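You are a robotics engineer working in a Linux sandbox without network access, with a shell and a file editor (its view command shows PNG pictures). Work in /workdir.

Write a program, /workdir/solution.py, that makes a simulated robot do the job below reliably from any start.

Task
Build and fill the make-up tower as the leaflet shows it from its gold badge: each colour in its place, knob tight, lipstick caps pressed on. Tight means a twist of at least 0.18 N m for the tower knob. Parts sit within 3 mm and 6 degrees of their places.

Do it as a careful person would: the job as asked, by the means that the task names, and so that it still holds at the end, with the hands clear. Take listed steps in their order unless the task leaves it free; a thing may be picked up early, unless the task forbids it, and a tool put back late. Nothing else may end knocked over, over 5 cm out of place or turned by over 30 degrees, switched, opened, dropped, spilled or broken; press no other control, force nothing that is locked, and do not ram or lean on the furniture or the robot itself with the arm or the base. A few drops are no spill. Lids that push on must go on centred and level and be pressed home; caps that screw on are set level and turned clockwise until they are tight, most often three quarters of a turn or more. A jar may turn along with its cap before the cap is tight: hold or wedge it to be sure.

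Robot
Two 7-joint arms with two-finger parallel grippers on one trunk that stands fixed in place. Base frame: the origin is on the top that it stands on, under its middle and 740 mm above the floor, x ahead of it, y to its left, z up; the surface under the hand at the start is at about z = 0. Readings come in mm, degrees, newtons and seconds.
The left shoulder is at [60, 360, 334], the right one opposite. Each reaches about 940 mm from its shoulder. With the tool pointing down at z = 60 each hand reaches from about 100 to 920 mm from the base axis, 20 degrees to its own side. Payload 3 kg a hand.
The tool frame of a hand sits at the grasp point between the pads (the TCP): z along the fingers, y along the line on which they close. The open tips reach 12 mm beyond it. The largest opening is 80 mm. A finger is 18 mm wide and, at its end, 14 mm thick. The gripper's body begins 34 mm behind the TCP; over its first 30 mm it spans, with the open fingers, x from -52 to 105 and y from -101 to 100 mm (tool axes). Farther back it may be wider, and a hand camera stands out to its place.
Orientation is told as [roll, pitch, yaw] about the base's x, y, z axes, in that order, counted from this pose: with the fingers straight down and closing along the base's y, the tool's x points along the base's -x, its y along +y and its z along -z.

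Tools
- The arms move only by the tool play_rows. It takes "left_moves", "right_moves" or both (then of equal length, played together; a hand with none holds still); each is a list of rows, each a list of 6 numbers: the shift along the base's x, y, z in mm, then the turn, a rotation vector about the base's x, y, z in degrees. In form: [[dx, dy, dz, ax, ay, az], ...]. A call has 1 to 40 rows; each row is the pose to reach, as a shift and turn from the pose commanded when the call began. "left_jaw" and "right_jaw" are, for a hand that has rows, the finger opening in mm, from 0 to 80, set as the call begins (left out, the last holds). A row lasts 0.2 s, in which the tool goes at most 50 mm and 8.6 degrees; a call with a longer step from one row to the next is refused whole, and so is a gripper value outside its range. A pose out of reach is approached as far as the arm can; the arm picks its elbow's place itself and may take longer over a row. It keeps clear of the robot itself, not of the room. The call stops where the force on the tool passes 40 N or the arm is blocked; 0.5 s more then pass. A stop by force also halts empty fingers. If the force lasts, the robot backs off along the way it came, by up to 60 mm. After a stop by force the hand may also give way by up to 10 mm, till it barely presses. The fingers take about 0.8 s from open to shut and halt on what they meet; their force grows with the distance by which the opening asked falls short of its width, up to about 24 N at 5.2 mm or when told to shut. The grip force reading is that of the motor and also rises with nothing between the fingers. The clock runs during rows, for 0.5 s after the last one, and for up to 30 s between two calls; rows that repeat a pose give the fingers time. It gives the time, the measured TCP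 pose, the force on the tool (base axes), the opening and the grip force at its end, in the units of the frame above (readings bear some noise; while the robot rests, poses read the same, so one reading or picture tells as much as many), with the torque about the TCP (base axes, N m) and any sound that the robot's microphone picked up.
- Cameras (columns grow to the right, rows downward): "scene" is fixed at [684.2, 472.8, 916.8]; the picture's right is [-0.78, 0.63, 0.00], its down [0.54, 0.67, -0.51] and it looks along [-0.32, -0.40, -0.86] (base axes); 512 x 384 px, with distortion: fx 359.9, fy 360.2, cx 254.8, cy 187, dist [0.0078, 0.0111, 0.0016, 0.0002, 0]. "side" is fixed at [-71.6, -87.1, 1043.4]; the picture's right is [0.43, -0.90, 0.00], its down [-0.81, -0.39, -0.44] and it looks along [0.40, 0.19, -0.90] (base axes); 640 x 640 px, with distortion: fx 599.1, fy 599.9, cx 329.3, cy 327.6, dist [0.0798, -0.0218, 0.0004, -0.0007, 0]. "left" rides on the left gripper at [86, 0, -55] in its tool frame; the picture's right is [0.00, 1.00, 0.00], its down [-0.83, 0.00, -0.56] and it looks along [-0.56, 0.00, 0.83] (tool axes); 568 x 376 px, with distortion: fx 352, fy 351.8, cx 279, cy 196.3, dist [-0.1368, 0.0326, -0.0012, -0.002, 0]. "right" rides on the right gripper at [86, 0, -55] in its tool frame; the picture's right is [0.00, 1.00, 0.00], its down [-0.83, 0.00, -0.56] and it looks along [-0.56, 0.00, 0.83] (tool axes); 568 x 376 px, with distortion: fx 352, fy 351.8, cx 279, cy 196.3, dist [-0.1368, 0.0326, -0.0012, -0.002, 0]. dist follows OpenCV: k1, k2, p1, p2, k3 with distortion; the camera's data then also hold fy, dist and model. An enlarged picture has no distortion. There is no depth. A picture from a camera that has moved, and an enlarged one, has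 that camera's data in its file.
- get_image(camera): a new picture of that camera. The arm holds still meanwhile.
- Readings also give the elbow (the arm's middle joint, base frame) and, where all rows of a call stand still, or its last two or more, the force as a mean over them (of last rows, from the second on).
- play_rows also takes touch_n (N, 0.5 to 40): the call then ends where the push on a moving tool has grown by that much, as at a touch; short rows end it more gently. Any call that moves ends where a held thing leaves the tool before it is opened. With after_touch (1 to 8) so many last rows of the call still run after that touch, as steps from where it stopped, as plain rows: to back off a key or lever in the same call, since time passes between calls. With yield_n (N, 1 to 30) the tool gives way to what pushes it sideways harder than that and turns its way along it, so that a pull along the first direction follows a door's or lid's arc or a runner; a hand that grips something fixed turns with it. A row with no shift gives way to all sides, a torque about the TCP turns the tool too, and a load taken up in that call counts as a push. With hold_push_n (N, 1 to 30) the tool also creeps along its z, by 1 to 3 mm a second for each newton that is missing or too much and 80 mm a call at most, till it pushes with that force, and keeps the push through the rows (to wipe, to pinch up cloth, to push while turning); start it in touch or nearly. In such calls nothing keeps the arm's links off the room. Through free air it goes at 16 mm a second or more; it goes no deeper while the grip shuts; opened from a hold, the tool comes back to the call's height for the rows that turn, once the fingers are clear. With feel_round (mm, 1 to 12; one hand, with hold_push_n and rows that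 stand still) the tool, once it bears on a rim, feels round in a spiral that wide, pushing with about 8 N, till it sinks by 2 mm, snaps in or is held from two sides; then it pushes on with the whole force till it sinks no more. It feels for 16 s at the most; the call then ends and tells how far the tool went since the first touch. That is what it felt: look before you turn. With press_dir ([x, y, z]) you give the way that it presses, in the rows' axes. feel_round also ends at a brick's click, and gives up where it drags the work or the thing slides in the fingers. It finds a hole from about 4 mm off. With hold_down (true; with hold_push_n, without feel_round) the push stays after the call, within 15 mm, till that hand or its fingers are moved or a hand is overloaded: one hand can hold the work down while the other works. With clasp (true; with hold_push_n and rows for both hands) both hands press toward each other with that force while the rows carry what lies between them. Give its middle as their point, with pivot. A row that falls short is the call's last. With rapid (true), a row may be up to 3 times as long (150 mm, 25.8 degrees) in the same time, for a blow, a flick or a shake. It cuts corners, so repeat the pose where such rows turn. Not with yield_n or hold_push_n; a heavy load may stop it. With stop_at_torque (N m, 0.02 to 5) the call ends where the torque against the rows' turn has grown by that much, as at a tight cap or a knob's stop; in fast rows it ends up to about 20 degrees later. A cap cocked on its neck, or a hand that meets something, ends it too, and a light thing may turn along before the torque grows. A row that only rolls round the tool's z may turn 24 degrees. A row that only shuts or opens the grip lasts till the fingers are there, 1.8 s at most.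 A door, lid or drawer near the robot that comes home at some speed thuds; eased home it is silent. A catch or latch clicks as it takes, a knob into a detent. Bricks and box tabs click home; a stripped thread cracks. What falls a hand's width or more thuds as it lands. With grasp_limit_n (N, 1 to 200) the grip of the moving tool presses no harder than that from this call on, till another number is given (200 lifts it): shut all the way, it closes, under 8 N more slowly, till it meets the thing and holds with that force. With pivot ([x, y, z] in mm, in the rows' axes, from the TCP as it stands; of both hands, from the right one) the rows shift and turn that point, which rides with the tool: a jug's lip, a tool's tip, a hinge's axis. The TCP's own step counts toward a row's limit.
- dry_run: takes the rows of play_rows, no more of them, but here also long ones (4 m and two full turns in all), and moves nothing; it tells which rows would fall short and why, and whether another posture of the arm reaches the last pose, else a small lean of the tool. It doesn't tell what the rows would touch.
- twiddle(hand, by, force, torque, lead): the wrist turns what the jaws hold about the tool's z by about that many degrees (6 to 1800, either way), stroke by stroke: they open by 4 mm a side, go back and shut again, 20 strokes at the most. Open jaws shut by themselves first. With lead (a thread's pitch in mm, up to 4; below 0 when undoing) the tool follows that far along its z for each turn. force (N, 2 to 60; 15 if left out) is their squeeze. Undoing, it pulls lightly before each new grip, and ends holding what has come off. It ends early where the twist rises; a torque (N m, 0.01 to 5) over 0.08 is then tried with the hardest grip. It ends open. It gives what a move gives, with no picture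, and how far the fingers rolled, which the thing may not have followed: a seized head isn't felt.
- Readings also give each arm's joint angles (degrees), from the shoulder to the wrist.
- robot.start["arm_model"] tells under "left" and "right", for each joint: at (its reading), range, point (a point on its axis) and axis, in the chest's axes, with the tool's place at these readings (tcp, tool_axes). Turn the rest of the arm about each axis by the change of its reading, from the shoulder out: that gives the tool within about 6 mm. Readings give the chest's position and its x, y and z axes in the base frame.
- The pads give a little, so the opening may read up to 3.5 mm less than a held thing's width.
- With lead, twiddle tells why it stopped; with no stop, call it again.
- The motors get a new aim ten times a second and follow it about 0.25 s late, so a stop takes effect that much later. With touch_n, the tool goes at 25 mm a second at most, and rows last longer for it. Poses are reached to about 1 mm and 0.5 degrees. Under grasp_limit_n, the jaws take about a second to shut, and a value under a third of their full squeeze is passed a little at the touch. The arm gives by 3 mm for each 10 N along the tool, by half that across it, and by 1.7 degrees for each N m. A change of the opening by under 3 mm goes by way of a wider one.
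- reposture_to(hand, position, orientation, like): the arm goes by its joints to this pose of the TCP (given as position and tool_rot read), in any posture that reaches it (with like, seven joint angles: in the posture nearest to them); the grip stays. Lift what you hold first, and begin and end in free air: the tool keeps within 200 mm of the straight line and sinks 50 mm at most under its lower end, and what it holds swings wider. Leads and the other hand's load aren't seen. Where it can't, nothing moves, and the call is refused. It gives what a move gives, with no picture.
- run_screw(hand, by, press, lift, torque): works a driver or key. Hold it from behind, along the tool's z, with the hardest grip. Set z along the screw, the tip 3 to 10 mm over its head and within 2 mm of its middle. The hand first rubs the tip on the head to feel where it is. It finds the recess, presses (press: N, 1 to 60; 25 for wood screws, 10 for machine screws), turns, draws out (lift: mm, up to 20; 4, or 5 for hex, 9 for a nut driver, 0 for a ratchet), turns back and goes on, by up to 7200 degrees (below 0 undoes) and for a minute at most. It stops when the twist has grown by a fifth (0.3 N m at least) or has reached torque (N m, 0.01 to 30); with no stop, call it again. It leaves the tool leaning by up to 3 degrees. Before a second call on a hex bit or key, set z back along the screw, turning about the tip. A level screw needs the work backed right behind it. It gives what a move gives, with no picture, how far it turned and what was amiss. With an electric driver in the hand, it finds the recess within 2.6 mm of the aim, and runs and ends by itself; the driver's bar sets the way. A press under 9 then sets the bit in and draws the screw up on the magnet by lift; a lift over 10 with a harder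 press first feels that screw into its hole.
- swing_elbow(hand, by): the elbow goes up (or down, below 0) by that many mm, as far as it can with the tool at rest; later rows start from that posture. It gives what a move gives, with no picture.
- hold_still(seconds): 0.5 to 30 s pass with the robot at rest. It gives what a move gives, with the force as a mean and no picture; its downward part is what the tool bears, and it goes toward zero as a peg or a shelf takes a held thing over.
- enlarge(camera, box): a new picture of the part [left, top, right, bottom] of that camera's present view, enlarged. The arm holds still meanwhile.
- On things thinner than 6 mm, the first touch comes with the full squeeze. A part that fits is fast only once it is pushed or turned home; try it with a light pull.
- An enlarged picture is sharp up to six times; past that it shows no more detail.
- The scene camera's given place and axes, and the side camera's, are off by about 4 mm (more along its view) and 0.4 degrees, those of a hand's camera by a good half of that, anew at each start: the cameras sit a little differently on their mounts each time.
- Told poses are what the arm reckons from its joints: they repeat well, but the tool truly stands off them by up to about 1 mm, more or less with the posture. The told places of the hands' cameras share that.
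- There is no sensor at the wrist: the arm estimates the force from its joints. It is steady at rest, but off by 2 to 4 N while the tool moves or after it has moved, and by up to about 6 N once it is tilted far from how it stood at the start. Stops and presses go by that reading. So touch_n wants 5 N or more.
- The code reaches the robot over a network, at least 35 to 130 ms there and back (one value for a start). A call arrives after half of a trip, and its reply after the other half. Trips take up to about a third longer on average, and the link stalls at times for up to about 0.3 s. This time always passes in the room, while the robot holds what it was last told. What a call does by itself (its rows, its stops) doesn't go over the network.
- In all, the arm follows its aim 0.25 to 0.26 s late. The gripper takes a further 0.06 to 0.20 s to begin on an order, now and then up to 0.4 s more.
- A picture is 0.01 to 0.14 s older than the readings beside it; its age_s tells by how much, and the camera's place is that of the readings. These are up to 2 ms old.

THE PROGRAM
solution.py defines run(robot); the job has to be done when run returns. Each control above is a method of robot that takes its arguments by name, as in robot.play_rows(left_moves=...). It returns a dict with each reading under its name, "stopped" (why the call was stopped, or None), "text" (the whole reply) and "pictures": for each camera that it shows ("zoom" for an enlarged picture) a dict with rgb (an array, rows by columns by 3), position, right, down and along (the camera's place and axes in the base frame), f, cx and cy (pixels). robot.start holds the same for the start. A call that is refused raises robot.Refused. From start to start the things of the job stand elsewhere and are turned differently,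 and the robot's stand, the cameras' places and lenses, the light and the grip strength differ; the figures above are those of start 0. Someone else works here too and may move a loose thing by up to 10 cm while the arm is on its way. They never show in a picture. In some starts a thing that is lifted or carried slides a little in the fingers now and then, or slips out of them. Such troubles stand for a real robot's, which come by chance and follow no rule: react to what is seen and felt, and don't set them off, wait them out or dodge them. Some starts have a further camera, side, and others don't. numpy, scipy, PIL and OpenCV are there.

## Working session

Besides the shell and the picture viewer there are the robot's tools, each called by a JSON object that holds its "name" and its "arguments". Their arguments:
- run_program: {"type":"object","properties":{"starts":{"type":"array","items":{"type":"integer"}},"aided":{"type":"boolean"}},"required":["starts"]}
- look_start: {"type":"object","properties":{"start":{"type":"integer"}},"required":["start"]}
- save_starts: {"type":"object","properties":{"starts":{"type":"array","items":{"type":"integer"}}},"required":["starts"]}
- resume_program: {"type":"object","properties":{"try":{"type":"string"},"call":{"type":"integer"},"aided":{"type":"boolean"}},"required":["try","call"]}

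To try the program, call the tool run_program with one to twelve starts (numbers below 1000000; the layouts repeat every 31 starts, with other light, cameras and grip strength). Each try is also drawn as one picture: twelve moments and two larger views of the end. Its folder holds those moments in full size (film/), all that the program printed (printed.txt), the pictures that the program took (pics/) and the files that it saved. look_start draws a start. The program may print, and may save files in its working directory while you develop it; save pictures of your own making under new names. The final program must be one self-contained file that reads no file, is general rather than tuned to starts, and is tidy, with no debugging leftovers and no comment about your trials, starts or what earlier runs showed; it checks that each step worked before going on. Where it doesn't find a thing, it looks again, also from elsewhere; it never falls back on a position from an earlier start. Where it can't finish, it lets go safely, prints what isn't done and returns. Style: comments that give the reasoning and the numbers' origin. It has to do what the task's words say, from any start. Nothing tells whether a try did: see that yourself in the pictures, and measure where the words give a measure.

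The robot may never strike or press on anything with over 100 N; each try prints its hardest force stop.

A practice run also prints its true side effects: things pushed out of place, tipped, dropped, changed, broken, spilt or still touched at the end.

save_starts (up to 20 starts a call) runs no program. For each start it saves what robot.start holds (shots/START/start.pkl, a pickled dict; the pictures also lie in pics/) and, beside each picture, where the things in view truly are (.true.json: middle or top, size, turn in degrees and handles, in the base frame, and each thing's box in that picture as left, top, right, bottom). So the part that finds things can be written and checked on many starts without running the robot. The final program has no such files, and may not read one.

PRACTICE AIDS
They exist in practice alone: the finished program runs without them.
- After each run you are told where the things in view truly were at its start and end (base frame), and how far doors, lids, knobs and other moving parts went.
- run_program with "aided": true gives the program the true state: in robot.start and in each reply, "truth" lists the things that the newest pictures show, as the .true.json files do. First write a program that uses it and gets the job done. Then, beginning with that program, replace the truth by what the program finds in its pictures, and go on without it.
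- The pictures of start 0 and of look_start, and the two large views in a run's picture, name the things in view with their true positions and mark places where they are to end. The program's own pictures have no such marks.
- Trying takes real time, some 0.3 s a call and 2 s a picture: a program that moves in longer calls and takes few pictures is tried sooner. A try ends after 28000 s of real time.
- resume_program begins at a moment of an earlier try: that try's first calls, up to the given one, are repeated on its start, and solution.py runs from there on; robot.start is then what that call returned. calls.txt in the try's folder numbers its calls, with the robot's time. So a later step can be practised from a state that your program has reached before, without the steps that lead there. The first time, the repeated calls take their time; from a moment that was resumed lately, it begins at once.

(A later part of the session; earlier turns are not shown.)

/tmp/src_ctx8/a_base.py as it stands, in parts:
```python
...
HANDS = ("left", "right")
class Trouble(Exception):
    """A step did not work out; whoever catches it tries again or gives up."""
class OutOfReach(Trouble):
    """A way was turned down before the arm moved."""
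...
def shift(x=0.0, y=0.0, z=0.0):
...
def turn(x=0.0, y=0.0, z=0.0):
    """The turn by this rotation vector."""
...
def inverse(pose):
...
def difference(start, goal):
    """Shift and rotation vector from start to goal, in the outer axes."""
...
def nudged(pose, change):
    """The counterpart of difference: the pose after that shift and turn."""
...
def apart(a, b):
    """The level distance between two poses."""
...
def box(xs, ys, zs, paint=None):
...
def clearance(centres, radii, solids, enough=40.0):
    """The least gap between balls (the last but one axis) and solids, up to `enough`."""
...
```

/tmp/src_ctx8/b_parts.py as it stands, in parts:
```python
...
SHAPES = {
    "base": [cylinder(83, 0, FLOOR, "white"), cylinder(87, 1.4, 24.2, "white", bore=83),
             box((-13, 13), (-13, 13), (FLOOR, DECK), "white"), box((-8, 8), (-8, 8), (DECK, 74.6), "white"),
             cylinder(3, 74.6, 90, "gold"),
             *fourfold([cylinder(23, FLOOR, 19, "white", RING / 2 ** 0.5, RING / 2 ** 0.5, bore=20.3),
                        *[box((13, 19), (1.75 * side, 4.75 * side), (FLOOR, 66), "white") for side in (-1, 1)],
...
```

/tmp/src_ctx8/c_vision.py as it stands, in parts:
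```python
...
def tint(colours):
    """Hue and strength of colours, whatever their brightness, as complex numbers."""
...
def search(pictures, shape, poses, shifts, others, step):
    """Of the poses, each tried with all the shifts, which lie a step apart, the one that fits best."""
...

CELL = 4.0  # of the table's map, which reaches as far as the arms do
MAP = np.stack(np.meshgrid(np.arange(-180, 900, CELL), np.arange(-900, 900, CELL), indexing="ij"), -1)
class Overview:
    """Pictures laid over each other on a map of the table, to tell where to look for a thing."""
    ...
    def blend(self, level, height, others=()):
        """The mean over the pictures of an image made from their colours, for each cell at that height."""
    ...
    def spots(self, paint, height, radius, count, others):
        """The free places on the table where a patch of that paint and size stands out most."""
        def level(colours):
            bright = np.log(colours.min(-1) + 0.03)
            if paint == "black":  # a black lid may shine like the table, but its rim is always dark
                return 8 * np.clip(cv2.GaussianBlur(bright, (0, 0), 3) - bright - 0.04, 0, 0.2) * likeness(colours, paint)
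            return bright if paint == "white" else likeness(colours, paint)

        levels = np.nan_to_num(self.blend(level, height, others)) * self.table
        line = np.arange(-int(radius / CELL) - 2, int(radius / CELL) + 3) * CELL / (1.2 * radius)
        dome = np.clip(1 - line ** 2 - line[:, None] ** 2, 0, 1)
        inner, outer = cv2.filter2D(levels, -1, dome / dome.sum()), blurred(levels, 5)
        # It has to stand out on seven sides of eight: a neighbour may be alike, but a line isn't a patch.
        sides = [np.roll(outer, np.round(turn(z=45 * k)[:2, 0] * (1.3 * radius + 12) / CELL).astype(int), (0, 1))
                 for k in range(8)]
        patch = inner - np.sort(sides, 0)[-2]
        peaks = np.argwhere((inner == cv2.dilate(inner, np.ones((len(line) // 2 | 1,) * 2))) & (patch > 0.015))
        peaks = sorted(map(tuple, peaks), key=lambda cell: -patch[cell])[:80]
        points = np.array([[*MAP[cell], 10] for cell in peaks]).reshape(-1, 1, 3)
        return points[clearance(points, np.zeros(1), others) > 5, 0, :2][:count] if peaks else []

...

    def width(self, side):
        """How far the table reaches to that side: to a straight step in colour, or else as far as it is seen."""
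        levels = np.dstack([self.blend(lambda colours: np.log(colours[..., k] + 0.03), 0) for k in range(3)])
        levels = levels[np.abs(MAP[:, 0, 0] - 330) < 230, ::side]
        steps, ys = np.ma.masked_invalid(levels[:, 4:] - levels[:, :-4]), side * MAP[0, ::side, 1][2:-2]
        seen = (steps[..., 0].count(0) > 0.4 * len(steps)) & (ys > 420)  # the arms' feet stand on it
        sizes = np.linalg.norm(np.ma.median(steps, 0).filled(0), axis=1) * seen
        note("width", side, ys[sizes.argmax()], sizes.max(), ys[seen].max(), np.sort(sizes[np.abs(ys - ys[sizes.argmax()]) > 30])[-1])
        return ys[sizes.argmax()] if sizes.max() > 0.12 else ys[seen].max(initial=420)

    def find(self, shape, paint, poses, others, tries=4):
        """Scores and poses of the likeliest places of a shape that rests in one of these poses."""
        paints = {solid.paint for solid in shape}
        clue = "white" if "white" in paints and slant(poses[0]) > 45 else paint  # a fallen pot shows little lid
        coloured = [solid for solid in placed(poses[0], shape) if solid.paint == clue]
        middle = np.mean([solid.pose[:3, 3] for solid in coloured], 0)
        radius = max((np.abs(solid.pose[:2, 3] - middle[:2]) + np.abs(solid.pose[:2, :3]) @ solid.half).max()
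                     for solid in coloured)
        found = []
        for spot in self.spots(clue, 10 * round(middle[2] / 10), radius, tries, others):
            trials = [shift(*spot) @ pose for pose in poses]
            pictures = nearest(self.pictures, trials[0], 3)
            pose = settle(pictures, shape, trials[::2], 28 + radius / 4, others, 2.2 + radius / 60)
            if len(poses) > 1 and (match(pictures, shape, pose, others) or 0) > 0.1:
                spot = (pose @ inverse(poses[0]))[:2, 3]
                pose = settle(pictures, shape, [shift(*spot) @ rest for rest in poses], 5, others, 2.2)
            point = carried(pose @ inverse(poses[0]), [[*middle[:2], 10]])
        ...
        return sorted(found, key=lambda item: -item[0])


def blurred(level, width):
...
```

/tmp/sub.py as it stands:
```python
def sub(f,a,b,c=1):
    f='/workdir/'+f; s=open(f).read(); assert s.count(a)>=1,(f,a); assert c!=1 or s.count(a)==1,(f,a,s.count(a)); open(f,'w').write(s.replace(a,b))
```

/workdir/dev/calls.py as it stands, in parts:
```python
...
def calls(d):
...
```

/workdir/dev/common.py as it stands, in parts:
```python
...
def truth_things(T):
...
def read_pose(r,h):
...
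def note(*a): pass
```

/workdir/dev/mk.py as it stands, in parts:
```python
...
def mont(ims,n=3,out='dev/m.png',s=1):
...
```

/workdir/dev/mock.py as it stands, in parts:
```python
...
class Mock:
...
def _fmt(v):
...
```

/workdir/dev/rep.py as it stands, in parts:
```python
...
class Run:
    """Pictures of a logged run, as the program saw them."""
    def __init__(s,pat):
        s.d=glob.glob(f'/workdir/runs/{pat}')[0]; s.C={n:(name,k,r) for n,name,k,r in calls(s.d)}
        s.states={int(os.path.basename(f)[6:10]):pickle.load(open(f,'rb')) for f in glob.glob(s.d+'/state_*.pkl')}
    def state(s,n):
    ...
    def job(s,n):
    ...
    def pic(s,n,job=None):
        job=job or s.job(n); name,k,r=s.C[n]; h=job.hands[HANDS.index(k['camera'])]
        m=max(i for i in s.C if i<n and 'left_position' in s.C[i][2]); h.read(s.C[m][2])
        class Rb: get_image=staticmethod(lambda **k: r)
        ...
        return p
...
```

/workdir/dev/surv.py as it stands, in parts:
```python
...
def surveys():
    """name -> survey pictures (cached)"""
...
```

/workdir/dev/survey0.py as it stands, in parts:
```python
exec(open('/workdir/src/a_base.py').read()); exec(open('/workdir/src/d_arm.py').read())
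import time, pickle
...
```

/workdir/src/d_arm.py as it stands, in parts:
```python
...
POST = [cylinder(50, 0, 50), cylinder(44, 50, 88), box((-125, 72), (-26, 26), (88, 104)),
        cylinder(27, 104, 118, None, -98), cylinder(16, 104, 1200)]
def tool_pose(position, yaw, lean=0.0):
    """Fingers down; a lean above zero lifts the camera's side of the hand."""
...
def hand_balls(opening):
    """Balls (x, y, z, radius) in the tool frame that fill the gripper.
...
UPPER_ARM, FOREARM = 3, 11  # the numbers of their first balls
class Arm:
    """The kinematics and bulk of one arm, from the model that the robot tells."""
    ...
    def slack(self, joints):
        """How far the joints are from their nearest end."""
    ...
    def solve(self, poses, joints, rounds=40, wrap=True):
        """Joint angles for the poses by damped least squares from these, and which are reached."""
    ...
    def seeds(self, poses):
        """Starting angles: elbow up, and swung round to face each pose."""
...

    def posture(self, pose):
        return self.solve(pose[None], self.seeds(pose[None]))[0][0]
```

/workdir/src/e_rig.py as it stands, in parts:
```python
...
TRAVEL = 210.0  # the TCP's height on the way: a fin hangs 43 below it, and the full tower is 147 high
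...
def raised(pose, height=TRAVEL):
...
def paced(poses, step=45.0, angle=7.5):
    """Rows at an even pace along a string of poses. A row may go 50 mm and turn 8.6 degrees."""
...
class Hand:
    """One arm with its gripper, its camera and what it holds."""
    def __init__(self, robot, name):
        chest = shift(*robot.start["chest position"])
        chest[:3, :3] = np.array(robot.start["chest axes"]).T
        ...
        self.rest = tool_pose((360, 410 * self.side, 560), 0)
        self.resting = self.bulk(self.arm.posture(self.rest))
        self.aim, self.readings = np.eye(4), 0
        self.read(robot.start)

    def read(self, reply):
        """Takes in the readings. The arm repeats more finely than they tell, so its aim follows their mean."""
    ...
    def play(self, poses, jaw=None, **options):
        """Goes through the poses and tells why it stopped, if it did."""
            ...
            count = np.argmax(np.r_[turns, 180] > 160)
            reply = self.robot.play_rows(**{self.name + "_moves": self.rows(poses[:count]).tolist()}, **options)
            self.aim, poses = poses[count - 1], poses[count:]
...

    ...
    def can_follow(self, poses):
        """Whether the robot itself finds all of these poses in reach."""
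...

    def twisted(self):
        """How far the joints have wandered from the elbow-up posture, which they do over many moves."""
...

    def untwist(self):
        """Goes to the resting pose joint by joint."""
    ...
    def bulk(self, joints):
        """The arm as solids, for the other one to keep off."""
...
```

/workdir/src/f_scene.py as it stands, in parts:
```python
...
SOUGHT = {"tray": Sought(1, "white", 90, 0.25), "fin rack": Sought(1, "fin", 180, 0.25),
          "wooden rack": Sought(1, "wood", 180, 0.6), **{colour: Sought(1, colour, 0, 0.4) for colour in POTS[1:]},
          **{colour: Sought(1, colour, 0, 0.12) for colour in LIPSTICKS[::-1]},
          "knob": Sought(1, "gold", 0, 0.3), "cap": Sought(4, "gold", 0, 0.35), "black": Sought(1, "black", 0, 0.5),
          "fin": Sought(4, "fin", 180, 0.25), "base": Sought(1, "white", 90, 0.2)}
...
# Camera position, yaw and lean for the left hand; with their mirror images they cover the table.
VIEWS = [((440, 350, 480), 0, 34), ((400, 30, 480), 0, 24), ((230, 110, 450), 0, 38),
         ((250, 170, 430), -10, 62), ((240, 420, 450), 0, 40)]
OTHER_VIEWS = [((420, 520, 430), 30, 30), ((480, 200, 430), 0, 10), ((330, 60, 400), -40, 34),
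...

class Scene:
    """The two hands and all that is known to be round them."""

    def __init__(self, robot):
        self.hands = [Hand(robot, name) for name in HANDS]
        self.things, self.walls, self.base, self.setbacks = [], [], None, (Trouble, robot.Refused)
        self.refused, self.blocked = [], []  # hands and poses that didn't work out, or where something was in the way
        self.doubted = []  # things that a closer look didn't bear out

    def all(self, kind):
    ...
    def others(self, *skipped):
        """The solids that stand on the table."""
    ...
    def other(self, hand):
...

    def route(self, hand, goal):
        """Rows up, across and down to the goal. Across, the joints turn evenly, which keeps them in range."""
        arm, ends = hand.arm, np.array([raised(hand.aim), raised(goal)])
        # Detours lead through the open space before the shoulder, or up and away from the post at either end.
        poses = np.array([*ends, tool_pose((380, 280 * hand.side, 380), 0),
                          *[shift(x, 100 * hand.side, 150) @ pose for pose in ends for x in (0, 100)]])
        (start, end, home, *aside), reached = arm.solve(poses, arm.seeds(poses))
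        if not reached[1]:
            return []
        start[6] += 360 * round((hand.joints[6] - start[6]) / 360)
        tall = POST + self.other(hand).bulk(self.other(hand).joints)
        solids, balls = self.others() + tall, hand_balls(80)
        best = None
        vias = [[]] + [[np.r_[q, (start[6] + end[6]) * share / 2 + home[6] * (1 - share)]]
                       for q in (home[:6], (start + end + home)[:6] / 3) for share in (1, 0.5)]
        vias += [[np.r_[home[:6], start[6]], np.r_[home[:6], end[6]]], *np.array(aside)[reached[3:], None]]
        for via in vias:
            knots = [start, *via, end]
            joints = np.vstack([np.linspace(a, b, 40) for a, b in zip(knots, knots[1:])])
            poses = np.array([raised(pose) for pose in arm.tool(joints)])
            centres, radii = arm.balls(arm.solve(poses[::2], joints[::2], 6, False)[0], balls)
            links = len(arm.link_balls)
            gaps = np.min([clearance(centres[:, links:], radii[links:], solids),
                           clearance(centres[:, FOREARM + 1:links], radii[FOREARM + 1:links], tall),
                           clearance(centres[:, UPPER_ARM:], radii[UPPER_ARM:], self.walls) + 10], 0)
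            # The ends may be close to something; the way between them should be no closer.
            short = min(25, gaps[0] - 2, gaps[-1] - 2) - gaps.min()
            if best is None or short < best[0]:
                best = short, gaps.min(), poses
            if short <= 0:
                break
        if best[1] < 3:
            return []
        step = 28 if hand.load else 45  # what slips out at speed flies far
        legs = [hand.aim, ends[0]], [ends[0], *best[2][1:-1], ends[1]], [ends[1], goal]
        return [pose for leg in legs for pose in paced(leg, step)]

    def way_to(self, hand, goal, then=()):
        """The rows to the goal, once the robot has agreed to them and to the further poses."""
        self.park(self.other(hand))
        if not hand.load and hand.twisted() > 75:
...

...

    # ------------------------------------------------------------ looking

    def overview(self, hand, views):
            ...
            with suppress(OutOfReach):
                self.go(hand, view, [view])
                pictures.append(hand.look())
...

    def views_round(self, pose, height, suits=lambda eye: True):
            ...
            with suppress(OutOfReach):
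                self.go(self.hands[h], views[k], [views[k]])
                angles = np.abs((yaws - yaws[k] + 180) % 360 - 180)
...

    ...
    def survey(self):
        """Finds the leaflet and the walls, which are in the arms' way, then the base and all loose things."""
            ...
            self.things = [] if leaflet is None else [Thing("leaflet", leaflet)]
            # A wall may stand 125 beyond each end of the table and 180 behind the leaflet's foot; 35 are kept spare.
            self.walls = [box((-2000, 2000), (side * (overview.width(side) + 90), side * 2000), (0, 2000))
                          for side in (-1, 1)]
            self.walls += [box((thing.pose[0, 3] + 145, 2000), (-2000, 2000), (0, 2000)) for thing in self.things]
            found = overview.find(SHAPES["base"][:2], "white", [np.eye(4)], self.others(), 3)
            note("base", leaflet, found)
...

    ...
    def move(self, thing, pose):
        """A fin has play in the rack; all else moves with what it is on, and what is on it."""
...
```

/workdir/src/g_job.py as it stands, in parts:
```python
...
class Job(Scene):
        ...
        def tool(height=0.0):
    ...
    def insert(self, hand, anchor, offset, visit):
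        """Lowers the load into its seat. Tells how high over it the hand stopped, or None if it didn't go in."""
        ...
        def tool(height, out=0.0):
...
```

```bash
cd /workdir; python3 - <<'E'
import sys; sys.path.insert(0,'/workdir/dev')
from calls import calls
for n,name,k,r in calls('/workdir/runs/030_start55'):
    if 590<=n<=626 and 'right_position' in r and ('right_moves' in k or k.get('hand')=='right'):
        print(n,name[:4],len(k.get('right_moves',[])),r['right_position'],r['right_tool_rot'],[round(x) for x in r['right_joint angles']],r['right_elbow'],(r['stopped'] or '')[:50])
E
awk '$1>=500 && $1<=640' runs/030_start55/notes.txt | grep -v -E "locate|tower|torques" | cut -c1-170 | head -30; python3 - <<'E'
import pickle
s=pickle.load(open('/workdir/shots/0/start.pkl','rb')); print(s['arm_model']['right']['range'])
E
```

```text
603 play 40 [227.0, 387.1, 145.5] [0.1, 30.0, -44.0] [-75, -58, 132, 79, 78, 64, 79] [40.0, -57.9, 456.1] 
604 play 1 [226.7, 386.8, 112.2] [0.1, 30.0, -44.0] [-76, -60, 136, 78, 79, 62, 78] [46.0, -52.1, 443.0] 
606 play 1 [227.0, 386.2, 83.6] [0.1, 30.0, -44.4] [-80, -60, 142, 78, 76, 57, 77] [59.0, -50.0, 437.1] 
608 play 11 [226.7, 386.6, 31.8] [0.1, 30.0, -44.4] [-84, -64, 148, 75, 76, 53, 76] [71.0, -41.8, 408.9] 
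609 play 1 [226.5, 386.6, 31.6] [0.1, 30.0, -44.4] [-84, -64, 148, 75, 76, 53, 76] [71.0, -42.1, 407.8] 
610 play 5 [226.2, 386.1, 111.8] [0.1, 30.0, -44.4] [-78, -58, 139, 79, 76, 59, 78] [53.0, -55.1, 450.0] 
612 play 22 [407.7, 57.7, 100.9] [0.2, 30.1, 11.9] [-93, -45, 132, 105, 46, 81, 5] [134.9, -102.1, 520.0] 
614 play 1 [406.7, 57.0, 73.2] [0.2, 30.1, 11.8] [-94, -48, 133, 104, 48, 79, 4] [138.0, -92.9, 505.0] 
616 play 11 [406.8, 57.7, 45.8] [0.1, 30.1, 11.8] [-95, -51, 135, 103, 50, 78, 2] [142.1, -84.1, 488.0] stopped in row 11 (right hand): the force on the t
617 play 1 [406.8, 57.7, 45.7] [0.1, 30.1, 11.8] [-95, -51, 135, 103, 50, 78, 2] [142.1, -84.1, 488.0] 
618 play 6 [407.1, 57.3, 125.8] [0.1, 30.0, 11.8] [-90, -43, 128, 105, 46, 83, 5] [127.1, -107.1, 529.0] 
620 play 18 [399.1, -375.8, 540.1] [1.3, 2.1, 1.5] [-119, 52, 144, 119, -26, 106, 28] [2.0, -563.1, 583.2] stopped in row 18 (right hand): the arm was blocke
621 repo 0 [360.4, -410.1, 560.1] [-0.2, 0.0, 0.3] [-9, -42, 0, 123, 0, 99, -10] [-88.0, -337.0, 624.1] 
624 play 23 [513.6, 150.4, 112.9] [0.1, 30.1, 134.8] [37, 46, 23, 88, -52, 67, -51] [264.0, -167.0, 499.9] 
626 play 1 [512.9, 151.8, 83.8] [0.1, 30.1, 135.3] [38, 49, 22, 87, -53, 65, -50] [269.1, -160.0, 486.1] 
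502 down True [-0.14 0.11 -0.39 -0.02 0.06 -0.03] [2.20 0.80 2.60] None
505 sits fin [-0.00 -0.23 0.33 0.00 -0.00 -0.27] 0.84
505 DONE 3
505 plan by_a_spot fin right <439.7 -327.1 1.5|0.3 s90.0> 45.0 7.7 1.76 80 [-0.00 0.71 0.71]
512 grasp None 67.0 [0.49 -0.25 0.35 0.10 0.07 -0.04] [-0.30 2.40 1.70]
513 DROPPED fin <440.7 -324.6 58.4|-179.6 s89.9> stopped in row 5 (right hand): the held thing left the tool; the commanded pose is now the measured one None
513 TROUBLE Lost("the fin isn't where it was")
523 fin [[0.95 <450.1 -262.8 1.5|-30.2 s90.0>] [0.16 <437.8 -291.2 0.0|60.5>] [0.01 <631.5 6.5 1.5|177.0 s90.0>]]
523 plan by_a_spot fin right <450.1 -262.8 1.5|-30.2 s90.0> 45.0 9.8 1.76 80 [-0.36 -0.61 0.71]
530 grasp None 67.0 [-0.10 0.11 0.05 0.12 0.01 -0.21] [3.2 -1.40 0.10]
531 ASIDE
536 aside [0.10 0.28 0.20 0.03 0.08 0.26]
539 plan directly fin right <440.0 -380.0 0.0|180.0> 0.00 1.57 1.12 17 [0.00 0.00 1.00]
547 grasp None 2.70 [-0.28 0.13 -0.20 -0.10 -0.00 0.15] [-1.40 0.40 0.50]
554 down True [0.78 -0.28 -0.46 0.15 -0.11 -0.22] [1.50 0.10 -0.20] None
557 sits fin [-0.45 0.44 -1.83 -0.00 -0.00 -0.27] 0.80
557 DONE 4
557 plan directly black left <513.3 400.7 0.0|0.2> 22.0 1.15 3.2 53.2 [0.00 0.00 1.00]
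566 grasp None 38.1 [-0.05 -0.29 -0.15 0.09 -0.10 -0.12] [1.90 0.60 1.40]
573 down True [0.92 -0.19 -0.19 0.05 -0.07 -0.15] [0.00 1.00 2.00] None
576 sits black [0.75 -1.07 -2.26 0.00 -0.00 0.01] 0.40
576 DONE 5
576 plan directly yellow right <416.4 425.2 0.0|-0.3> 30.0 2.36 2.90 53.2 [0.00 0.00 1.00]
578 TROUBLE OutOfReach('the right hand has no way there')
578 plan directly yellow right <416.4 425.2 0.0|-0.3> 30.0 2.51 2.90 53.2 [0.00 0.00 1.00]
579 TROUBLE OutOfReach('the right hand has no way there')
579 plan directly yellow right <416.4 425.2 0.0|-0.3> 30.0 2.77 2.90 53.2 [0.00 0.00 1.00]
580 TROUBLE OutOfReach('the right hand has no way there')
580 plan directly yellow left <416.4 425.2 0.0|-0.3> 30.0 0.90 4.8 53.2 [0.00 0.00 1.00]
588 grasp None 38.1 [-0.04 0.28 0.27 -0.03 0.10 -0.25] [1.60 -1.40 -0.30]
[[-164.0, 164.0], [-99.0, 99.0], [-164.0, 164.0], [6.0, 174.0], [-164.0, 164.0], [-33.0, 179.0], [-209.0, 119.0]]
```

```bash
cd /workdir; cat > dev/t48.py <<'E'
import sys,glob,pickle,os; sys.path.insert(0,'/workdir/dev')
from calls import calls
import numpy as np
for d in sorted(glob.glob('/workdir/runs/'+sys.argv[1])):
    out={}
    for n,name,k,r in calls(d):
        if 'right_elbow' not in r: continue
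        for h,s in(('right',-1),('left',1)):
            p=np.array(r[h+'_position']); e=r[h+'_elbow'][1]*s
            ph='survey' if n<=32 else 'rest' if p[2]>500 and abs(p[1]*s-410)<50 else 'other'
            if e>out.get((h,ph),(0,))[0]: out[h,ph]=(round(e),n,p.round().astype(int).tolist())
    w=[l.split()[3] for l in open(d+'/notes.txt') if ' width ' in l][:2]
    print(d[-2:],w,*[(k[0][0]+k[1][0],v if k[1]=='other' else v[0]) for k,v in sorted(out.items())])
E
python3 dev/t48.py '030_*' | tr -d "'"
```

```text
33 [644.0, 740.0] (lo, (546, 185, [341, 351, 265])) (lr, 632) (ls, 376) (ro, (409, 97, [396, -356, 525])) (rr, 516) (rs, 411)
34 [448.0, 784.0] (lo, (473, 232, [353, 671, 32])) (lr, 361) (ls, 357) (ro, (462, 39, [450, -237, 466])) (rr, 404) (rs, 443)
37 [648.0, 748.0] (lo, (420, 38, [439, 232, 442])) (lr, 402) (ls, 385) (ro, (428, 44, [454, -230, 460])) (rr, 415) (rs, 403)
38 [488.0, 556.0] (lo, (339, 84, [245, -18, 127])) (lr, 342) (ls, 354) (ro, (620, 150, [59, -171, 403])) (rr, 434) (rs, 428)
40 [496.0, 552.0] (lo, (611, 130, [393, 397, 425])) (lr, 471) (ls, 421) (ro, (671, 150, [-109, -304, 425])) (rr, 567) (rs, 364)
42 [644.0, 720.0] (lo, (416, 412, [522, 302, 30])) (lr, 419) (ls, 381) (ro, (365, 217, [462, -197, 30])) (rr, 415) (rs, 358)
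44 [492.0, 604.0] (lo, (367, 283, [458, 127, 100])) (lr, 451) (ls, 403) (ro, (460, 101, [322, -202, 301])) (rr, 526) (rs, 356)
45 [644.0, 716.0] (lo, (456, 456, [542, 262, 29])) (lr, 374) (ls, 374) (ro, (413, 233, [286, -441, 30])) (rr, 408) (rs, 407)
46 [500.0, 800.0] (lo, (469, 112, [314, 384, 245])) (lr, 544) (ls, 357) (ro, (406, 234, [441, -359, 265])) (rr, 499) (rs, 424)
48 [744.0, 652.0] (lo, (555, 130, [392, 288, 265])) (lr, 410) (ls, 396) (ro, (458, 383, [156, -475, 29])) (rr, 587) (rs, 374)
54 [452.0, 424.0] (lo, (647, 83, [360, 430, 124])) (lr, 445) (ls, 443) (ro, (363, 396, [363, -259, 31])) (rr, 446) (rs, 416)
55 [548.0, 752.0] (lo, (575, 290, [320, 462, 424])) (lr, 411) (ls, 360) (ro, (473, 538, [440, -394, 48])) (rr, 563) (rs, 414)
```

```bash
cd /workdir; cat > dev/t49.py <<'E'
import sys; sys.path.insert(0,'/workdir/dev')
from rep import *
D=[]; txt=set()
for d in sorted(glob.glob('/workdir/runs/030_*')):
    last=None; st=pickle.load(open(sorted(glob.glob(d+'/state_*'))[0],'rb'))['start']
    for n,name,k,r in calls(d):
        if name=='dry_run': txt.add(re.sub(r'[-\d.]+','#',r['text'])[:330])
        if name=='play_rows' and last and not r['stopped']:
            for h in HANDS:
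                if h+'_moves' in k and np.abs(np.array(last[h+'_joint angles'])-r[h+'_joint angles']).max()>25:
                    D.append((d[-2:],n,h,st['arm_model'][h],st['chest position'],read_pose(last,h),np.array(last[h+'_joint angles']),np.array(k[h+'_moves']),np.array(r[h+'_joint angles']),np.array(st[h+'_joint angles'])))
        if 'left_position' in r: last=r
pickle.dump(D,open('/tmp/moves.pkl','wb')); print(len(D))
for t in list(txt)[:5]: print(t)
E
OMP_NUM_THREADS=1 python3 dev/t49.py
```

```text
1526
left hand would fall short: row #, # (row #: the arm would meet the robot's body; short by # mm and # degrees; another posture of the arm reaches the last pose)
right hand would fall short: row # (row #: the arm would meet the other arm; short by # mm and # degrees; no clear posture reaches the last pose from here; it does with the tool turned by [#, #, #] degrees about the base axes)
left hand would fall short: row #, #, # (row #: the arm would meet the robot's body; short by # mm and # degrees; another posture of the arm reaches the last pose)
every row is in reach
right hand would fall short: row # (row #: the arm would meet the robot's body; short by # mm and # degrees; no clear posture reaches the last pose from here; it does with the tool turned by [#, #, #] degrees about the base axes)
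```

```bash
cd /workdir; cat > dev/t50.py <<'E'
import sys; sys.path.insert(0,'/workdir/dev')
from common import *
D=pickle.load(open('/tmp/moves.pkl','rb')); D=D[::3]
def jac(arm,q):
    links=arm.links(q[None]); tool=(links[:,7]@arm.tool_at)[0]
    axes=np.einsum("kij,kj->ki",links[0,:7,:3,:3],arm.axes); pts=np.einsum("kij,kj->ki",links[0,:7,:3,:3],arm.points)+links[0,:7,:3,3]
    return np.c_[np.cross(axes,tool[:3,3]-pts)/1000,axes].T,tool,pts[3]
E=[]
for s,n,h,m,c,P0,q0,rows,q1,qs in D:
    arm=Arm(m,shift(*c)); q=q0.copy(); T0=arm.tool(q[None])[0]; off=difference(P0,T0); ok=True
    for r in rows:
        G=nudged(nudged(P0,r),off)
        for it in range(3):
            J,T,e=jac(arm,q); d=difference(T,G); d=np.r_[d[:3]/1000,np.radians(d[3:])]
            q=q+np.degrees(J.T@np.linalg.solve(J@J.T+1e-5*np.eye(6),d))*(0.6 if it==0 else 1)
    J,T,e=jac(arm,q); J1,_,e1=jac(arm,q1); N=np.linalg.svd(J1)[2][-1]
    nom=jac(arm,arm.posture(T))[2]
    mid=(arm.low+arm.high)/2
    E.append((np.linalg.norm(e-e1),np.linalg.norm(nom-e1),N@(q1-q),N@(qs-q1),N@(mid-q1),len(rows),arm.slack(q1),arm.slack(q)))
E=np.array(E); print(np.percentile(E[:,0],[50,75,90,97,100]).round(),np.percentile(E[:,1],[50,75,90,97,100]).round())
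g=(E[:,6]>12)&(E[:,7]>12); print(g.mean(),np.percentile(E[g,0],[50,75,90,97,100]).round(), np.corrcoef(E[g,2],E[g,3]*E[g,5])[0,1],np.corrcoef(E[g,2],E[g,4]*E[g,5])[0,1])
E
OMP_NUM_THREADS=1 python3 dev/t50.py
```

```text
[  2.   3.   6.  23. 403.] [ 41.  86. 158. 239. 393.]
0.8722986247544204 [  2.   3.   5.  13. 403.] -0.016858685309072297 -0.08059482947632131
```

```bash
cd /workdir; awk '$1>=130' runs/030_start38/notes.txt | cut -c1-150 | head -14; python3 - <<'E'
import sys; sys.path.insert(0,'/workdir/dev')
from calls import calls
for n,name,k,r in calls('/workdir/runs/030_start38'):
    if 144<=n<=160:
        if 'right_position' in r: print(n,name[:4],len(k.get('right_moves',[])),r['right_position'],r['right_tool_rot'],[round(x) for x in r['right_joint angles']],r['right_elbow'],(r['stopped'] or '')[:50])
        elif name=='dry_run': print(n,r['text'][:200])
E
tail -32 /tmp/mock7.txt | cut -c1-150 | head -14; python3 - <<'E'
import sys; sys.path.insert(0,'/workdir/dev')
from surv import *
S=surveys(); ims=[]
for k in [k for k in S if k.startswith('030')]:
    O=Overview(S[k]); im=np.dstack([np.nan_to_num(O.blend(lambda c:c[...,i],0)) for i in range(3)])[::-1,::-1]
    im=np.clip(im*120,0,255).astype(np.uint8)[40:].copy(); cv2.putText(im,k[9:],(3,15),0,.5,(255,255,0),1); ims.append(im)
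mont(ims,4)
E
```

```text
132 locate base [0.22 0.10 -0.30 0.00 0.00 -0.09] 0.54
132 locate base [0.00 0.00 -0.31 0.00 0.00 -0.00] 0.54
132 tower 0.52
132 sits fin [-0.05 0.72 0.78 0.00 0.00 0.96] 0.44
132 DONE 4
132 TOWER left 12.1 8.0 <250.1 -199.8 0.0|-179.9> <260.1 -149.8 0.0|-89.9> 0.00
136 locate base [-0.36 -0.20 -0.20 0.00 0.00 -0.03] 0.50
136 locate base [0.00 -0.01 -0.21 0.00 0.00 -0.01] 0.50
136 tower 0.50
138 locate base [-0.04 0.20 -0.09 0.00 0.00 0.08] 0.49
138 tower 0.49
140 grasp None 36.6 [-0.33 0.29 0.20 -0.14 0.14 -0.23] [-1.30 1.80 -0.10]
144 moved None <260.2 -149.8 0.0|-89.9>
145 locate base [-0.01 0.10 -0.00 -0.00 0.00 -0.12] 0.51
144 play 0 [360.2, -409.7, 560.0] [0.0, -0.1, -0.2] [18, -45, -16, 122, -11, 101, 5] [-90.1, -434.0, 615.1] 
146 play 0 [360.2, -409.7, 560.0] [0.0, -0.1, -0.2] [18, -45, -16, 122, -11, 101, 5] [-90.1, -434.0, 615.1] 
147 every row is in reach
148 every row is in reach
149 every row is in reach
150 play 23 [58.7, -171.3, 402.7] [-12.4, 39.3, 153.2] [89, -67, 26, 159, -15, 97, -60] [19.1, -619.8, 527.9] 
151 play 18 [-125.0, -115.1, 69.9] [0.0, 60.0, -135.3] [116, 20, 35, 155, -74, 73, -6] [-56.9, -227.9, 609.1] 
153 play 1 [-105.4, -97.9, 56.7] [0.0, 60.0, -135.2] [114, 22, 32, 155, -79, 72, -5] [-54.0, -212.1, 602.1] 
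155 play 11 [-73.7, -65.2, 30.9] [0.0, 60.0, -135.3] [111, 26, 26, 154, -90, 71, -2] [-47.1, -180.0, 583.9] 
156 play 1 [-73.8, -65.2, 30.9] [-0.1, 60.0, -135.3] [111, 26, 26, 154, -90, 71, -2] [-47.1, -180.0, 583.9] 
157 play 5 [-122.3, -114.8, 71.4] [-0.1, 59.9, -135.2] [115, 19, 36, 155, -74, 73, -6] [-54.1, -228.8, 611.2] 
158 play 6 [-122.6, -115.2, 319.8] [-0.1, 59.8, -135.3] [125, -37, 32, 161, -41, 75, -57] [102.1, -495.9, 628.1] 
97 ASIDE
97 TROUBLE OutOfReach('the right hand has no way there')
97 ASIDE
97 TROUBLE OutOfReach('the right hand has no way there')
97 ASIDE
97 TROUBLE OutOfReach('the right hand has no way there')
97 ASIDE
97 TROUBLE OutOfReach('the right hand has no way there')
97 ASIDE
97 TROUBLE OutOfReach('the right hand has no way there')
97 ASIDE
97 TROUBLE OutOfReach('the right hand has no way there')
97 ASIDE
97 TROUBLE OutOfReach('the right hand has no way there')
```

View /workdir/dev/m.png

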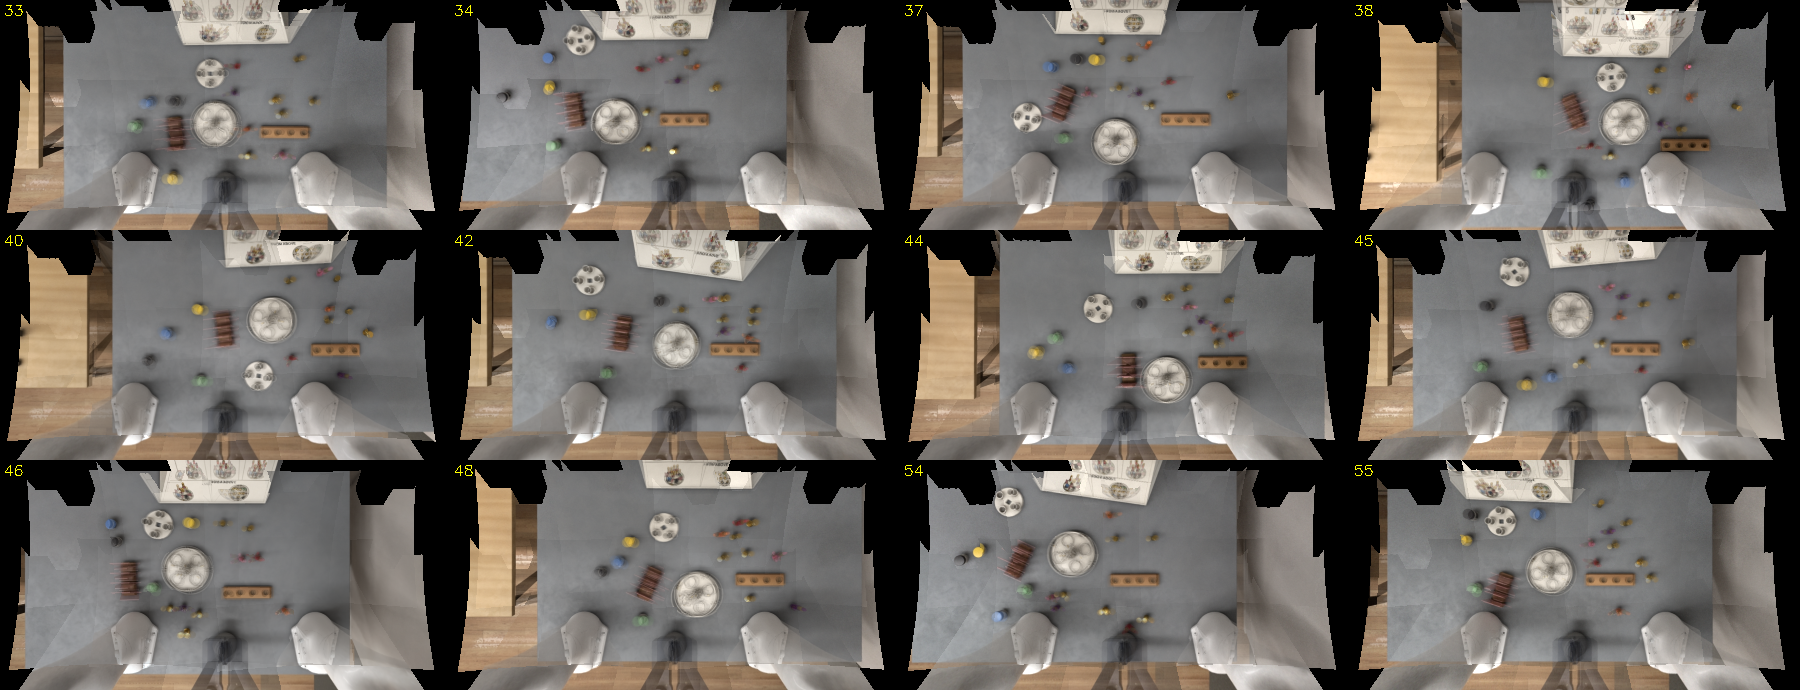

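```bash
cd /workdir; cat > dev/t51.py <<'E'
import sys; sys.path.insert(0,'/workdir/dev')
from rep import *
import common, inspect
R=Run('030_start38'); job=R.job(140); job.move(job.base,shift(260.2,-149.8)@turn(z=-89.9))
for h in job.hands: h.read(R.C[157][2]); h.aim=h.pose
h=job.hands[1]; h.load=job.all('black')[0]; h.held=inverse(h.pose)@h.load.pose
src=open('/workdir/src/f_scene.py').read()
_cl=common.clearance
def cl(c,r,s,e=40.):
    g=_cl(c,r,s,e); print(len(r),np.round(g[0]),np.round(g.min()),g.argmin(),len(g),end=' | '); 
    if len(r)>200: print()
    return g
common.clearance=cl
print(len(job.route(h,h.rest)))
E
OMP_NUM_THREADS=1 python3 dev/t51.py
```

```text
95 40.0 -53.0 6 20 | 8 40.0 -34.0 6 20 | 112 40.0 40.0 0 20 | 95 40.0 -55.0 8 40 | 8 40.0 -20.0 6 40 | 112 40.0 40.0 0 40 | 95 40.0 -55.0 8 40 | 8 40.0 -20.0 6 40 | 112 40.0 40.0 0 40 | 95 40.0 -50.0 11 40 | 8 40.0 -34.0 9 40 | 112 40.0 40.0 0 40 | 95 40.0 -50.0 11 40 | 8 40.0 -34.0 9 40 | 112 40.0 40.0 0 40 | 95 40.0 -55.0 8 60 | 8 40.0 -20.0 6 60 | 112 40.0 40.0 0 60 | 95 40.0 -24.0 28 40 | 8 40.0 40.0 0 40 | 112 40.0 40.0 0 40 | 95 40.0 -35.0 5 40 | 8 40.0 -52.0 6 40 | 112 40.0 40.0 0 40 | 95 40.0 -31.0 5 40 | 8 40.0 -39.0 6 40 | 112 40.0 40.0 0 40 | 0
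```

```bash
cd /workdir; cat >> dev/t51.py <<'E'
common.clearance=_cl; print()
for P in (h.aim,read_pose(R.C[151][2],'right')):
    ps=np.array([raised(P)]+[shift(x,-100,150)@raised(P) for x in (0,100)]); print(h.arm.solve(ps,h.arm.seeds(ps))[0].round(),h.arm.solve(ps,h.arm.seeds(ps))[1])
for n in (150,151): print(np.round(R.C[n][1]['right_moves'])[::4].tolist())
E
OMP_NUM_THREADS=1 python3 dev/t51.py | tail -8
```

```text
[[150. -15.   5. 163. -56.  74. -32.]
 [157. -42.  20. 159. -34.  98. -51.]
 [162. -67.  17. 172. -35. 106. -60.]] [ True  True False]
[[150. -14.   6. 162. -56.  74. -31.]
 [157. -41.  20. 158. -34.  99. -50.]
 [162. -67.  17. 172. -35. 106. -60.]] [ True  True  True]
[[0.0, 0.0, 0.0, 0.0, 0.0, 0.0], [-23.0, 103.0, -33.0, -6.0, 4.0, 28.0], [-77.0, 182.0, -64.0, -13.0, 7.0, 57.0], [-146.0, 229.0, -93.0, -23.0, 7.0, 84.0], [-215.0, 248.0, -121.0, -34.0, 6.0, 111.0], [-276.0, 245.0, -145.0, -48.0, 1.0, 137.0]]
[[-12.0, -4.0, -5.0, -1.0, -2.0, 7.0], [-51.0, -23.0, -25.0, -5.0, -11.0, 34.0], [-84.0, -43.0, -43.0, -5.0, -22.0, 61.0], [-178.0, 43.0, -152.0, -4.0, -24.0, 62.0], [-184.0, 57.0, -298.0, -5.0, -22.0, 62.0]]
```

```bash
cd /workdir; python3 - <<'E'
import sys; sys.path.insert(0,'/tmp')
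from sub import sub
sub('src/d_arm.py','''    def posture(self, pose):
        return self.solve(pose[None], self.seeds(pose[None]))[0][0]
''','''    def posture(self, pose):
        return self.solve(pose[None], self.seeds(pose[None]))[0][0]

    def track(self, joints, poses):
        """The postures that the robot takes along the poses. It turns its joints as little as it can."""
        postures = [joints]
        for pose in poses:
            postures.append(self.solve(pose[None], postures[-1][None], 2, False)[0][0])
        return np.array(postures[1:])
''')
f='src/f_scene.py'
s=open('/workdir/'+f).read()
a=s.index('    def route(self, hand, goal):'); b=s.index('    # ------------------------------------------------------------ looking')
s=s[:a]+'''    def route(self, hand, goal):
        """Rows up, across and down to the goal, if there is a way."""
        arm, ends = hand.arm, np.array([raised(hand.aim), raised(goal)])
        # Detours lead through the open space before the shoulder, or up and away from the post at either end.
        poses = np.array([*ends, tool_pose((380, 280 * hand.side, 380), 0),
                          *[shift(x, 100 * hand.side, 150) @ pose for pose in ends for x in (0, 80)]])
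        (start, end, home, *aside), reached = arm.solve(poses, arm.seeds(poses))
        start[6] += 360 * round((hand.joints[6] - start[6]) / 360)
        vias = [[]] + [[np.r_[q, (start[6] + end[6]) * share / 2 + home[6] * (1 - share)]]
                       for q in (home[:6], (start + end + home)[:6] / 3) for share in (1, 0.5)]
        vias += [[np.r_[home[:6], start[6]], np.r_[home[:6], end[6]]], *np.array(aside)[reached[3:], None]]
        tall = POST + self.other(hand).bulk(self.other(hand).joints)
        solids, balls, links = self.others() + tall, hand_balls(80), len(arm.link_balls)
        step = 28 if hand.load else 45  # what slips out at speed flies far
        up, down, best = paced([hand.aim, ends[0]], step), paced([ends[1], goal], step), (-np.inf, [])
        for via in vias * int(reached[1]):
            # The tool goes as if the joints turned evenly, which keeps them in range.
            knots = [start, *via, end]
            joints = np.vstack([np.linspace(a, b, 40) for a, b in zip(knots, knots[1:])])
            across = paced([ends[0], *map(raised, arm.tool(joints[1:-1])), ends[1]], step)
            centres, radii = arm.balls(arm.track(hand.joints, up + across)[len(up) - 1:], balls)
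            gaps = np.min([clearance(centres[:, links:], radii[links:], solids),
                           clearance(centres[:, FOREARM + 1:links], radii[FOREARM + 1:links], tall),
                           clearance(centres[:, UPPER_ARM:], radii[UPPER_ARM:], self.walls) + 10], 0)
            # The ends may be close to something; the way between them should be no closer.
            spare = gaps.min() - min(25, gaps[0] - 2, gaps[-1] - 2)
            if spare > best[0] and gaps.min() > min(3, gaps[0] - 3):
                best = spare, up + across + down
            if best[0] >= 0:
                break
        return best[1]

    def way_to(self, hand, goal, then=()):
        """The rows to the goal, once the robot has agreed to them and to the further poses."""
        self.park(self.other(hand))
        if not hand.load and hand.twisted() > 75:
            self.park(hand)
        for first in (True, False):
            rows = self.route(hand, goal)
            if rows and hand.can_follow([*rows, *then]):
                return rows
            # It may still get there from its resting posture. With a load, that long way is the last resort.
            if not first or hand.load and rows or not self.park(hand):
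                self.refused.append((hand, [goal, *then][-1]))
                raise OutOfReach(f"the {hand.name} hand has no way there")

    def go(self, hand, goal, then=()):
        rows = self.way_to(hand, goal, then)
        hand.trail = [pose for pose in rows[::-1] if pose[2, 3] > TRAVEL - 1]
        stopped = hand.play(rows, None if hand.load else 80)
        if stopped or not hand.is_at(goal, 6):
            self.blocked.append((hand, [goal, *then][-1]))
            raise Trouble(f"the {hand.name} hand didn't arrive ({stopped})")

    def park(self, hand):
        """Brings a hand to its resting pose and posture, and tells whether it had to move."""
        if hand.is_at(hand.rest, 10) and hand.twisted() < 20:
            return False
        for retrace in (True, False):
            # Where the elbow would swing out to a wall, the hand only gets clear, and goes on joint by joint.
            if rows := self.route(hand, hand.rest) or self.route(hand, hand.clear):
                hand.play(rows)
                break
            # Out of a corner it gets by the way that it came.
            hand.play(paced([hand.aim, raised(hand.aim), *hand.trail]) if retrace else
                      paced([hand.aim, raised(hand.aim, 320)]))
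        hand.trail = []
        if not hand.is_at(hand.rest, 10) or hand.twisted() >= 20:
            hand.untwist()
        return True

'''+s[b:]
open('/workdir/'+f,'w').write(s)
sub(f,'''                self.go(hand, view, [view])''','''                self.go(hand, view)''')
sub(f,'''views[k], [views[k]])''','''views[k])''')
sub(f,'''VIEWS = [((440, 350, 480), 0, 34), ((400, 30, 480), 0, 24), ((230, 110, 450), 0, 38),
         ((250, 170, 430), -10, 62), ((240, 420, 450), 0, 40)]''','''VIEWS = [((240, 420, 450), 0, 40), ((440, 350, 480), 0, 34), ((400, 30, 480), 0, 24),
         ((230, 110, 450), 0, 38), ((250, 170, 430), -10, 62)]''')
sub(f,'''        self.things, self.walls, self.base, self.setbacks = [], [], None, (Trouble, robot.Refused)
''','''        self.things, self.base, self.setbacks = [], None, (Trouble, robot.Refused)
        self.walls = [wall(side, NARROWEST) for side in (-1, 1)]
''')
sub(f,'''            # A wall may stand 125 beyond each end of the table and 180 behind the leaflet's foot; 35 are kept spare.
            self.walls = [box((-2000, 2000), (side * (overview.width(side) + 90), side * 2000), (0, 2000))
                          for side in (-1, 1)]
            self.walls += [box((thing.pose[0, 3] + 145, 2000), (-2000, 2000), (0, 2000)) for thing in self.things]
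''','''            self.walls = [wall(side, overview.width(side)) for side in (-1, 1)]
            # Another wall stands 180 behind the leaflet's foot.
            self.walls += [box((thing.pose[0, 3] + 145, 2000), (-2000, 2000), (0, 2000)) for thing in self.things]
''')
sub(f,'''class Scene:
''','''def wall(side, width):
    """A wall may stand 125 beyond the table's end; 35 of that are kept spare."""
    return box((-2000, 2000), (side * (width + 90), side * 2000), (0, 2000))


class Scene:
''')
f='src/c_vision.py'
s=open('/workdir/'+f).read()
a=s.index('    def width(self, side):'); b=s.index('    def find(self, shape')
s=s[:a]+'''    def width(self, side):
        """How far it is clear to that side: to a straight step from the table to a wall, or as far as is seen."""
        levels = np.dstack([self.blend(lambda colours: np.log(colours[..., k] + 0.03), 0) for k in range(3)])
        levels = np.ma.masked_invalid(levels[np.abs(MAP[:, 0, 0] - 330) < 230, ::side])
        steps, ys = levels[:, 4:] - levels[:, :-4], side * MAP[0, ::side, 1][2:-2]
        seen = (steps[..., 0].count(0) > 0.4 * len(steps)) & (ys > NARROWEST - 20)
        # The table's ends give steps of 0.15 and more, shadows and the pictures' seams 0.09 at the most.
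        sizes = np.linalg.norm(np.ma.median(steps, 0).filled(0), axis=1) * seen
        edge = np.argmax(sizes > max(0.12, 0.7 * sizes.max()))
        beyond = np.ma.median(levels[:, edge + 5:edge + 15].reshape(-1, 3), 0).filled(0)
        note("width", side, ys[edge], sizes.max(), ys[seen].max(), abs(tint(np.exp(beyond))))
        if sizes.max() > 0.12 and abs(tint(np.exp(beyond))) < 0.3:  # the floor, being wood, has a stronger hue
            return ys[edge] + CELL
        return ys[seen].max(initial=NARROWEST)

'''+s[b:]
open('/workdir/'+f,'w').write(s)
sub(f,'''CELL = 4.0''','''NARROWEST = 448.0  # the table reaches so far to each side at least, for the arms' feet stand on it
CELL = 4.0''')
sub(f,'blurred(levels, 5)\n','blurred(levels, max(5, radius / 3))\n')
f='src/e_rig.py'
sub(f,'''        self.resting = self.bulk(self.arm.posture(self.rest))
''','''        self.resting = self.bulk(self.arm.posture(self.rest))
        self.clear = tool_pose((400, 120 * self.side, 440), 0)  # far from the walls, the post and the table
        self.trail = []  # the way back from where it went last
''')
sub(f,'''    def twisted(self):''','''    def is_at(self, pose, margin):
        return np.abs(difference(self.pose, pose)).max() < margin

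    def twisted(self):''')
E
cat > dev/t47.py <<'E'
"""Survey regression on logged pictures: python3 dev/t47.py part parts"""
import sys; sys.path.insert(0,'/workdir/dev')
from surv import *
from mock import Mock,_fmt
import common
S=surveys(); names=[k for k in S if not k.startswith(('021','029_start3','029_start44','029_start54'))]
if len(sys.argv)>3: names=[k for k in names if re.search(sys.argv[3],k)]
for name in names[int(sys.argv[1])::int(sys.argv[2])]:
    n=int(name.split('start')[1])%31; R=Mock(n); job=Job(R); P=S[name]; N={}
    common.note=lambda *a: N.setdefault(a[0],[]).append(a[1:])
    it=iter([P,[],[],[]]); job.overview=lambda h,v:next(it); Hand.calibrate=lambda s,p:None
    try: job.survey()
    except Trouble as t: print(name,t); continue
    T=[(k,p) for f in glob.glob(f'/workdir/shots/{n}/pics/*.true.json') for k,p in truth_things(json.load(open(f))['things']) if k in SHAPES] if (json:=__import__('json')) else 0
    miss={k for k,p in T if not any(apart(t.pose,p)<7 for t in job.all(k))}
    short=[k for k,v in SOUGHT.items() if len(job.all(k))<v.count]
    low={k:round(sorted(s for s,p in v[0][0])[::-1][:SOUGHT[k].count][-1]/SOUGHT[k].least,1) for k,v in N.items() if k in SOUGHT and k!='base' and v[0][0]}
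    print(name,'MISS',miss or '',short or '',{k:v for k,v in low.items() if v<1.3},_fmt([w[1:] for w in N['width']]),[round(abs(w.pose[1,3])-w.half[1]-90) for w in job.walls[:2]],flush=True)
E
export OMP_NUM_THREADS=1; python3 dev/t47.py 0 2 > /tmp/a.txt 2>&1 & python3 dev/t47.py 1 2 > /tmp/b.txt 2>&1; wait; cat /tmp/a.txt /tmp/b.txt | sed 's/np.float64//g'
```

```text
025_start0 MISS   {} [[596.0 0.34 788.0 0.10] [760.0 2.07 816.0 0.41]] [600, 816]
025_start4 MISS   {} [[644.0 0.24 788.0 0.09] [720.0 1.54 808.0 0.34]] [648, 808]
029_start41 MISS   {} [[696.0 0.15 788.0 0.08] [696.0 1.59 808.0 0.30]] [700, 700]
030_start33 MISS   {} [[644.0 0.26 784.0 0.08] [716.0 1.58 812.0 0.32]] [648, 812]
030_start37 MISS   {} [[644.0 0.31 788.0 0.09] [744.0 1.57 804.0 0.28]] [648, 748]
030_start40 MISS   {} [[-888.0 0.10 792.0 0.00] [448.0 1.58 808.0 0.39]] [792, 808]
030_start44 MISS   {} [[-888.0 0.10 784.0 0.00] [596.0 1.58 804.0 0.31]] [784, 804]
030_start46 MISS {'tray'} ['tray'] {'tray': (0.2)} [[496.0 0.78 784.0 0.12] [792.0 1.07 804.0 0.38]] [500, 804]
030_start54 MISS   {} [[444.0 0.57 792.0 0.17] [-892.0 0.06 808.0 0.00]] [448, 808]
025_start1 MISS   {} [[644.0 0.30 788.0 0.11] [720.0 1.61 804.0 0.29]] [648, 724]
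025_start5 MISS   {} [[644.0 0.36 788.0 0.09] [716.0 1.90 804.0 0.34]] [648, 804]
029_start50 MISS {'black'} ['black'] {'black': (0.6)} [[544.0 0.60 784.0 0.12] [744.0 1.01 808.0 0.39]] [548, 808]
030_start34 MISS   {} [[444.0 0.50 784.0 0.17] [780.0 0.20 804.0 0.02]] [448, 784]
030_start38 MISS   {} [[-888.0 0.06 792.0 0.00] [548.0 1.44 804.0 0.31]] [792, 804]
030_start42 MISS   {} [[644.0 0.29 792.0 0.09] [720.0 1.70 804.0 0.31]] [648, 804]
030_start45 MISS   {} [[644.0 0.17 784.0 0.09] [716.0 1.60 808.0 0.34]] [648, 808]
030_start48 MISS   {} [[-888.0 0.12 788.0 0.00] [644.0 1.62 812.0 0.30]] [788, 648]
030_start55 MISS   {} [[548.0 0.66 788.0 0.11] [744.0 1.13 808.0 0.39]] [552, 808]
```

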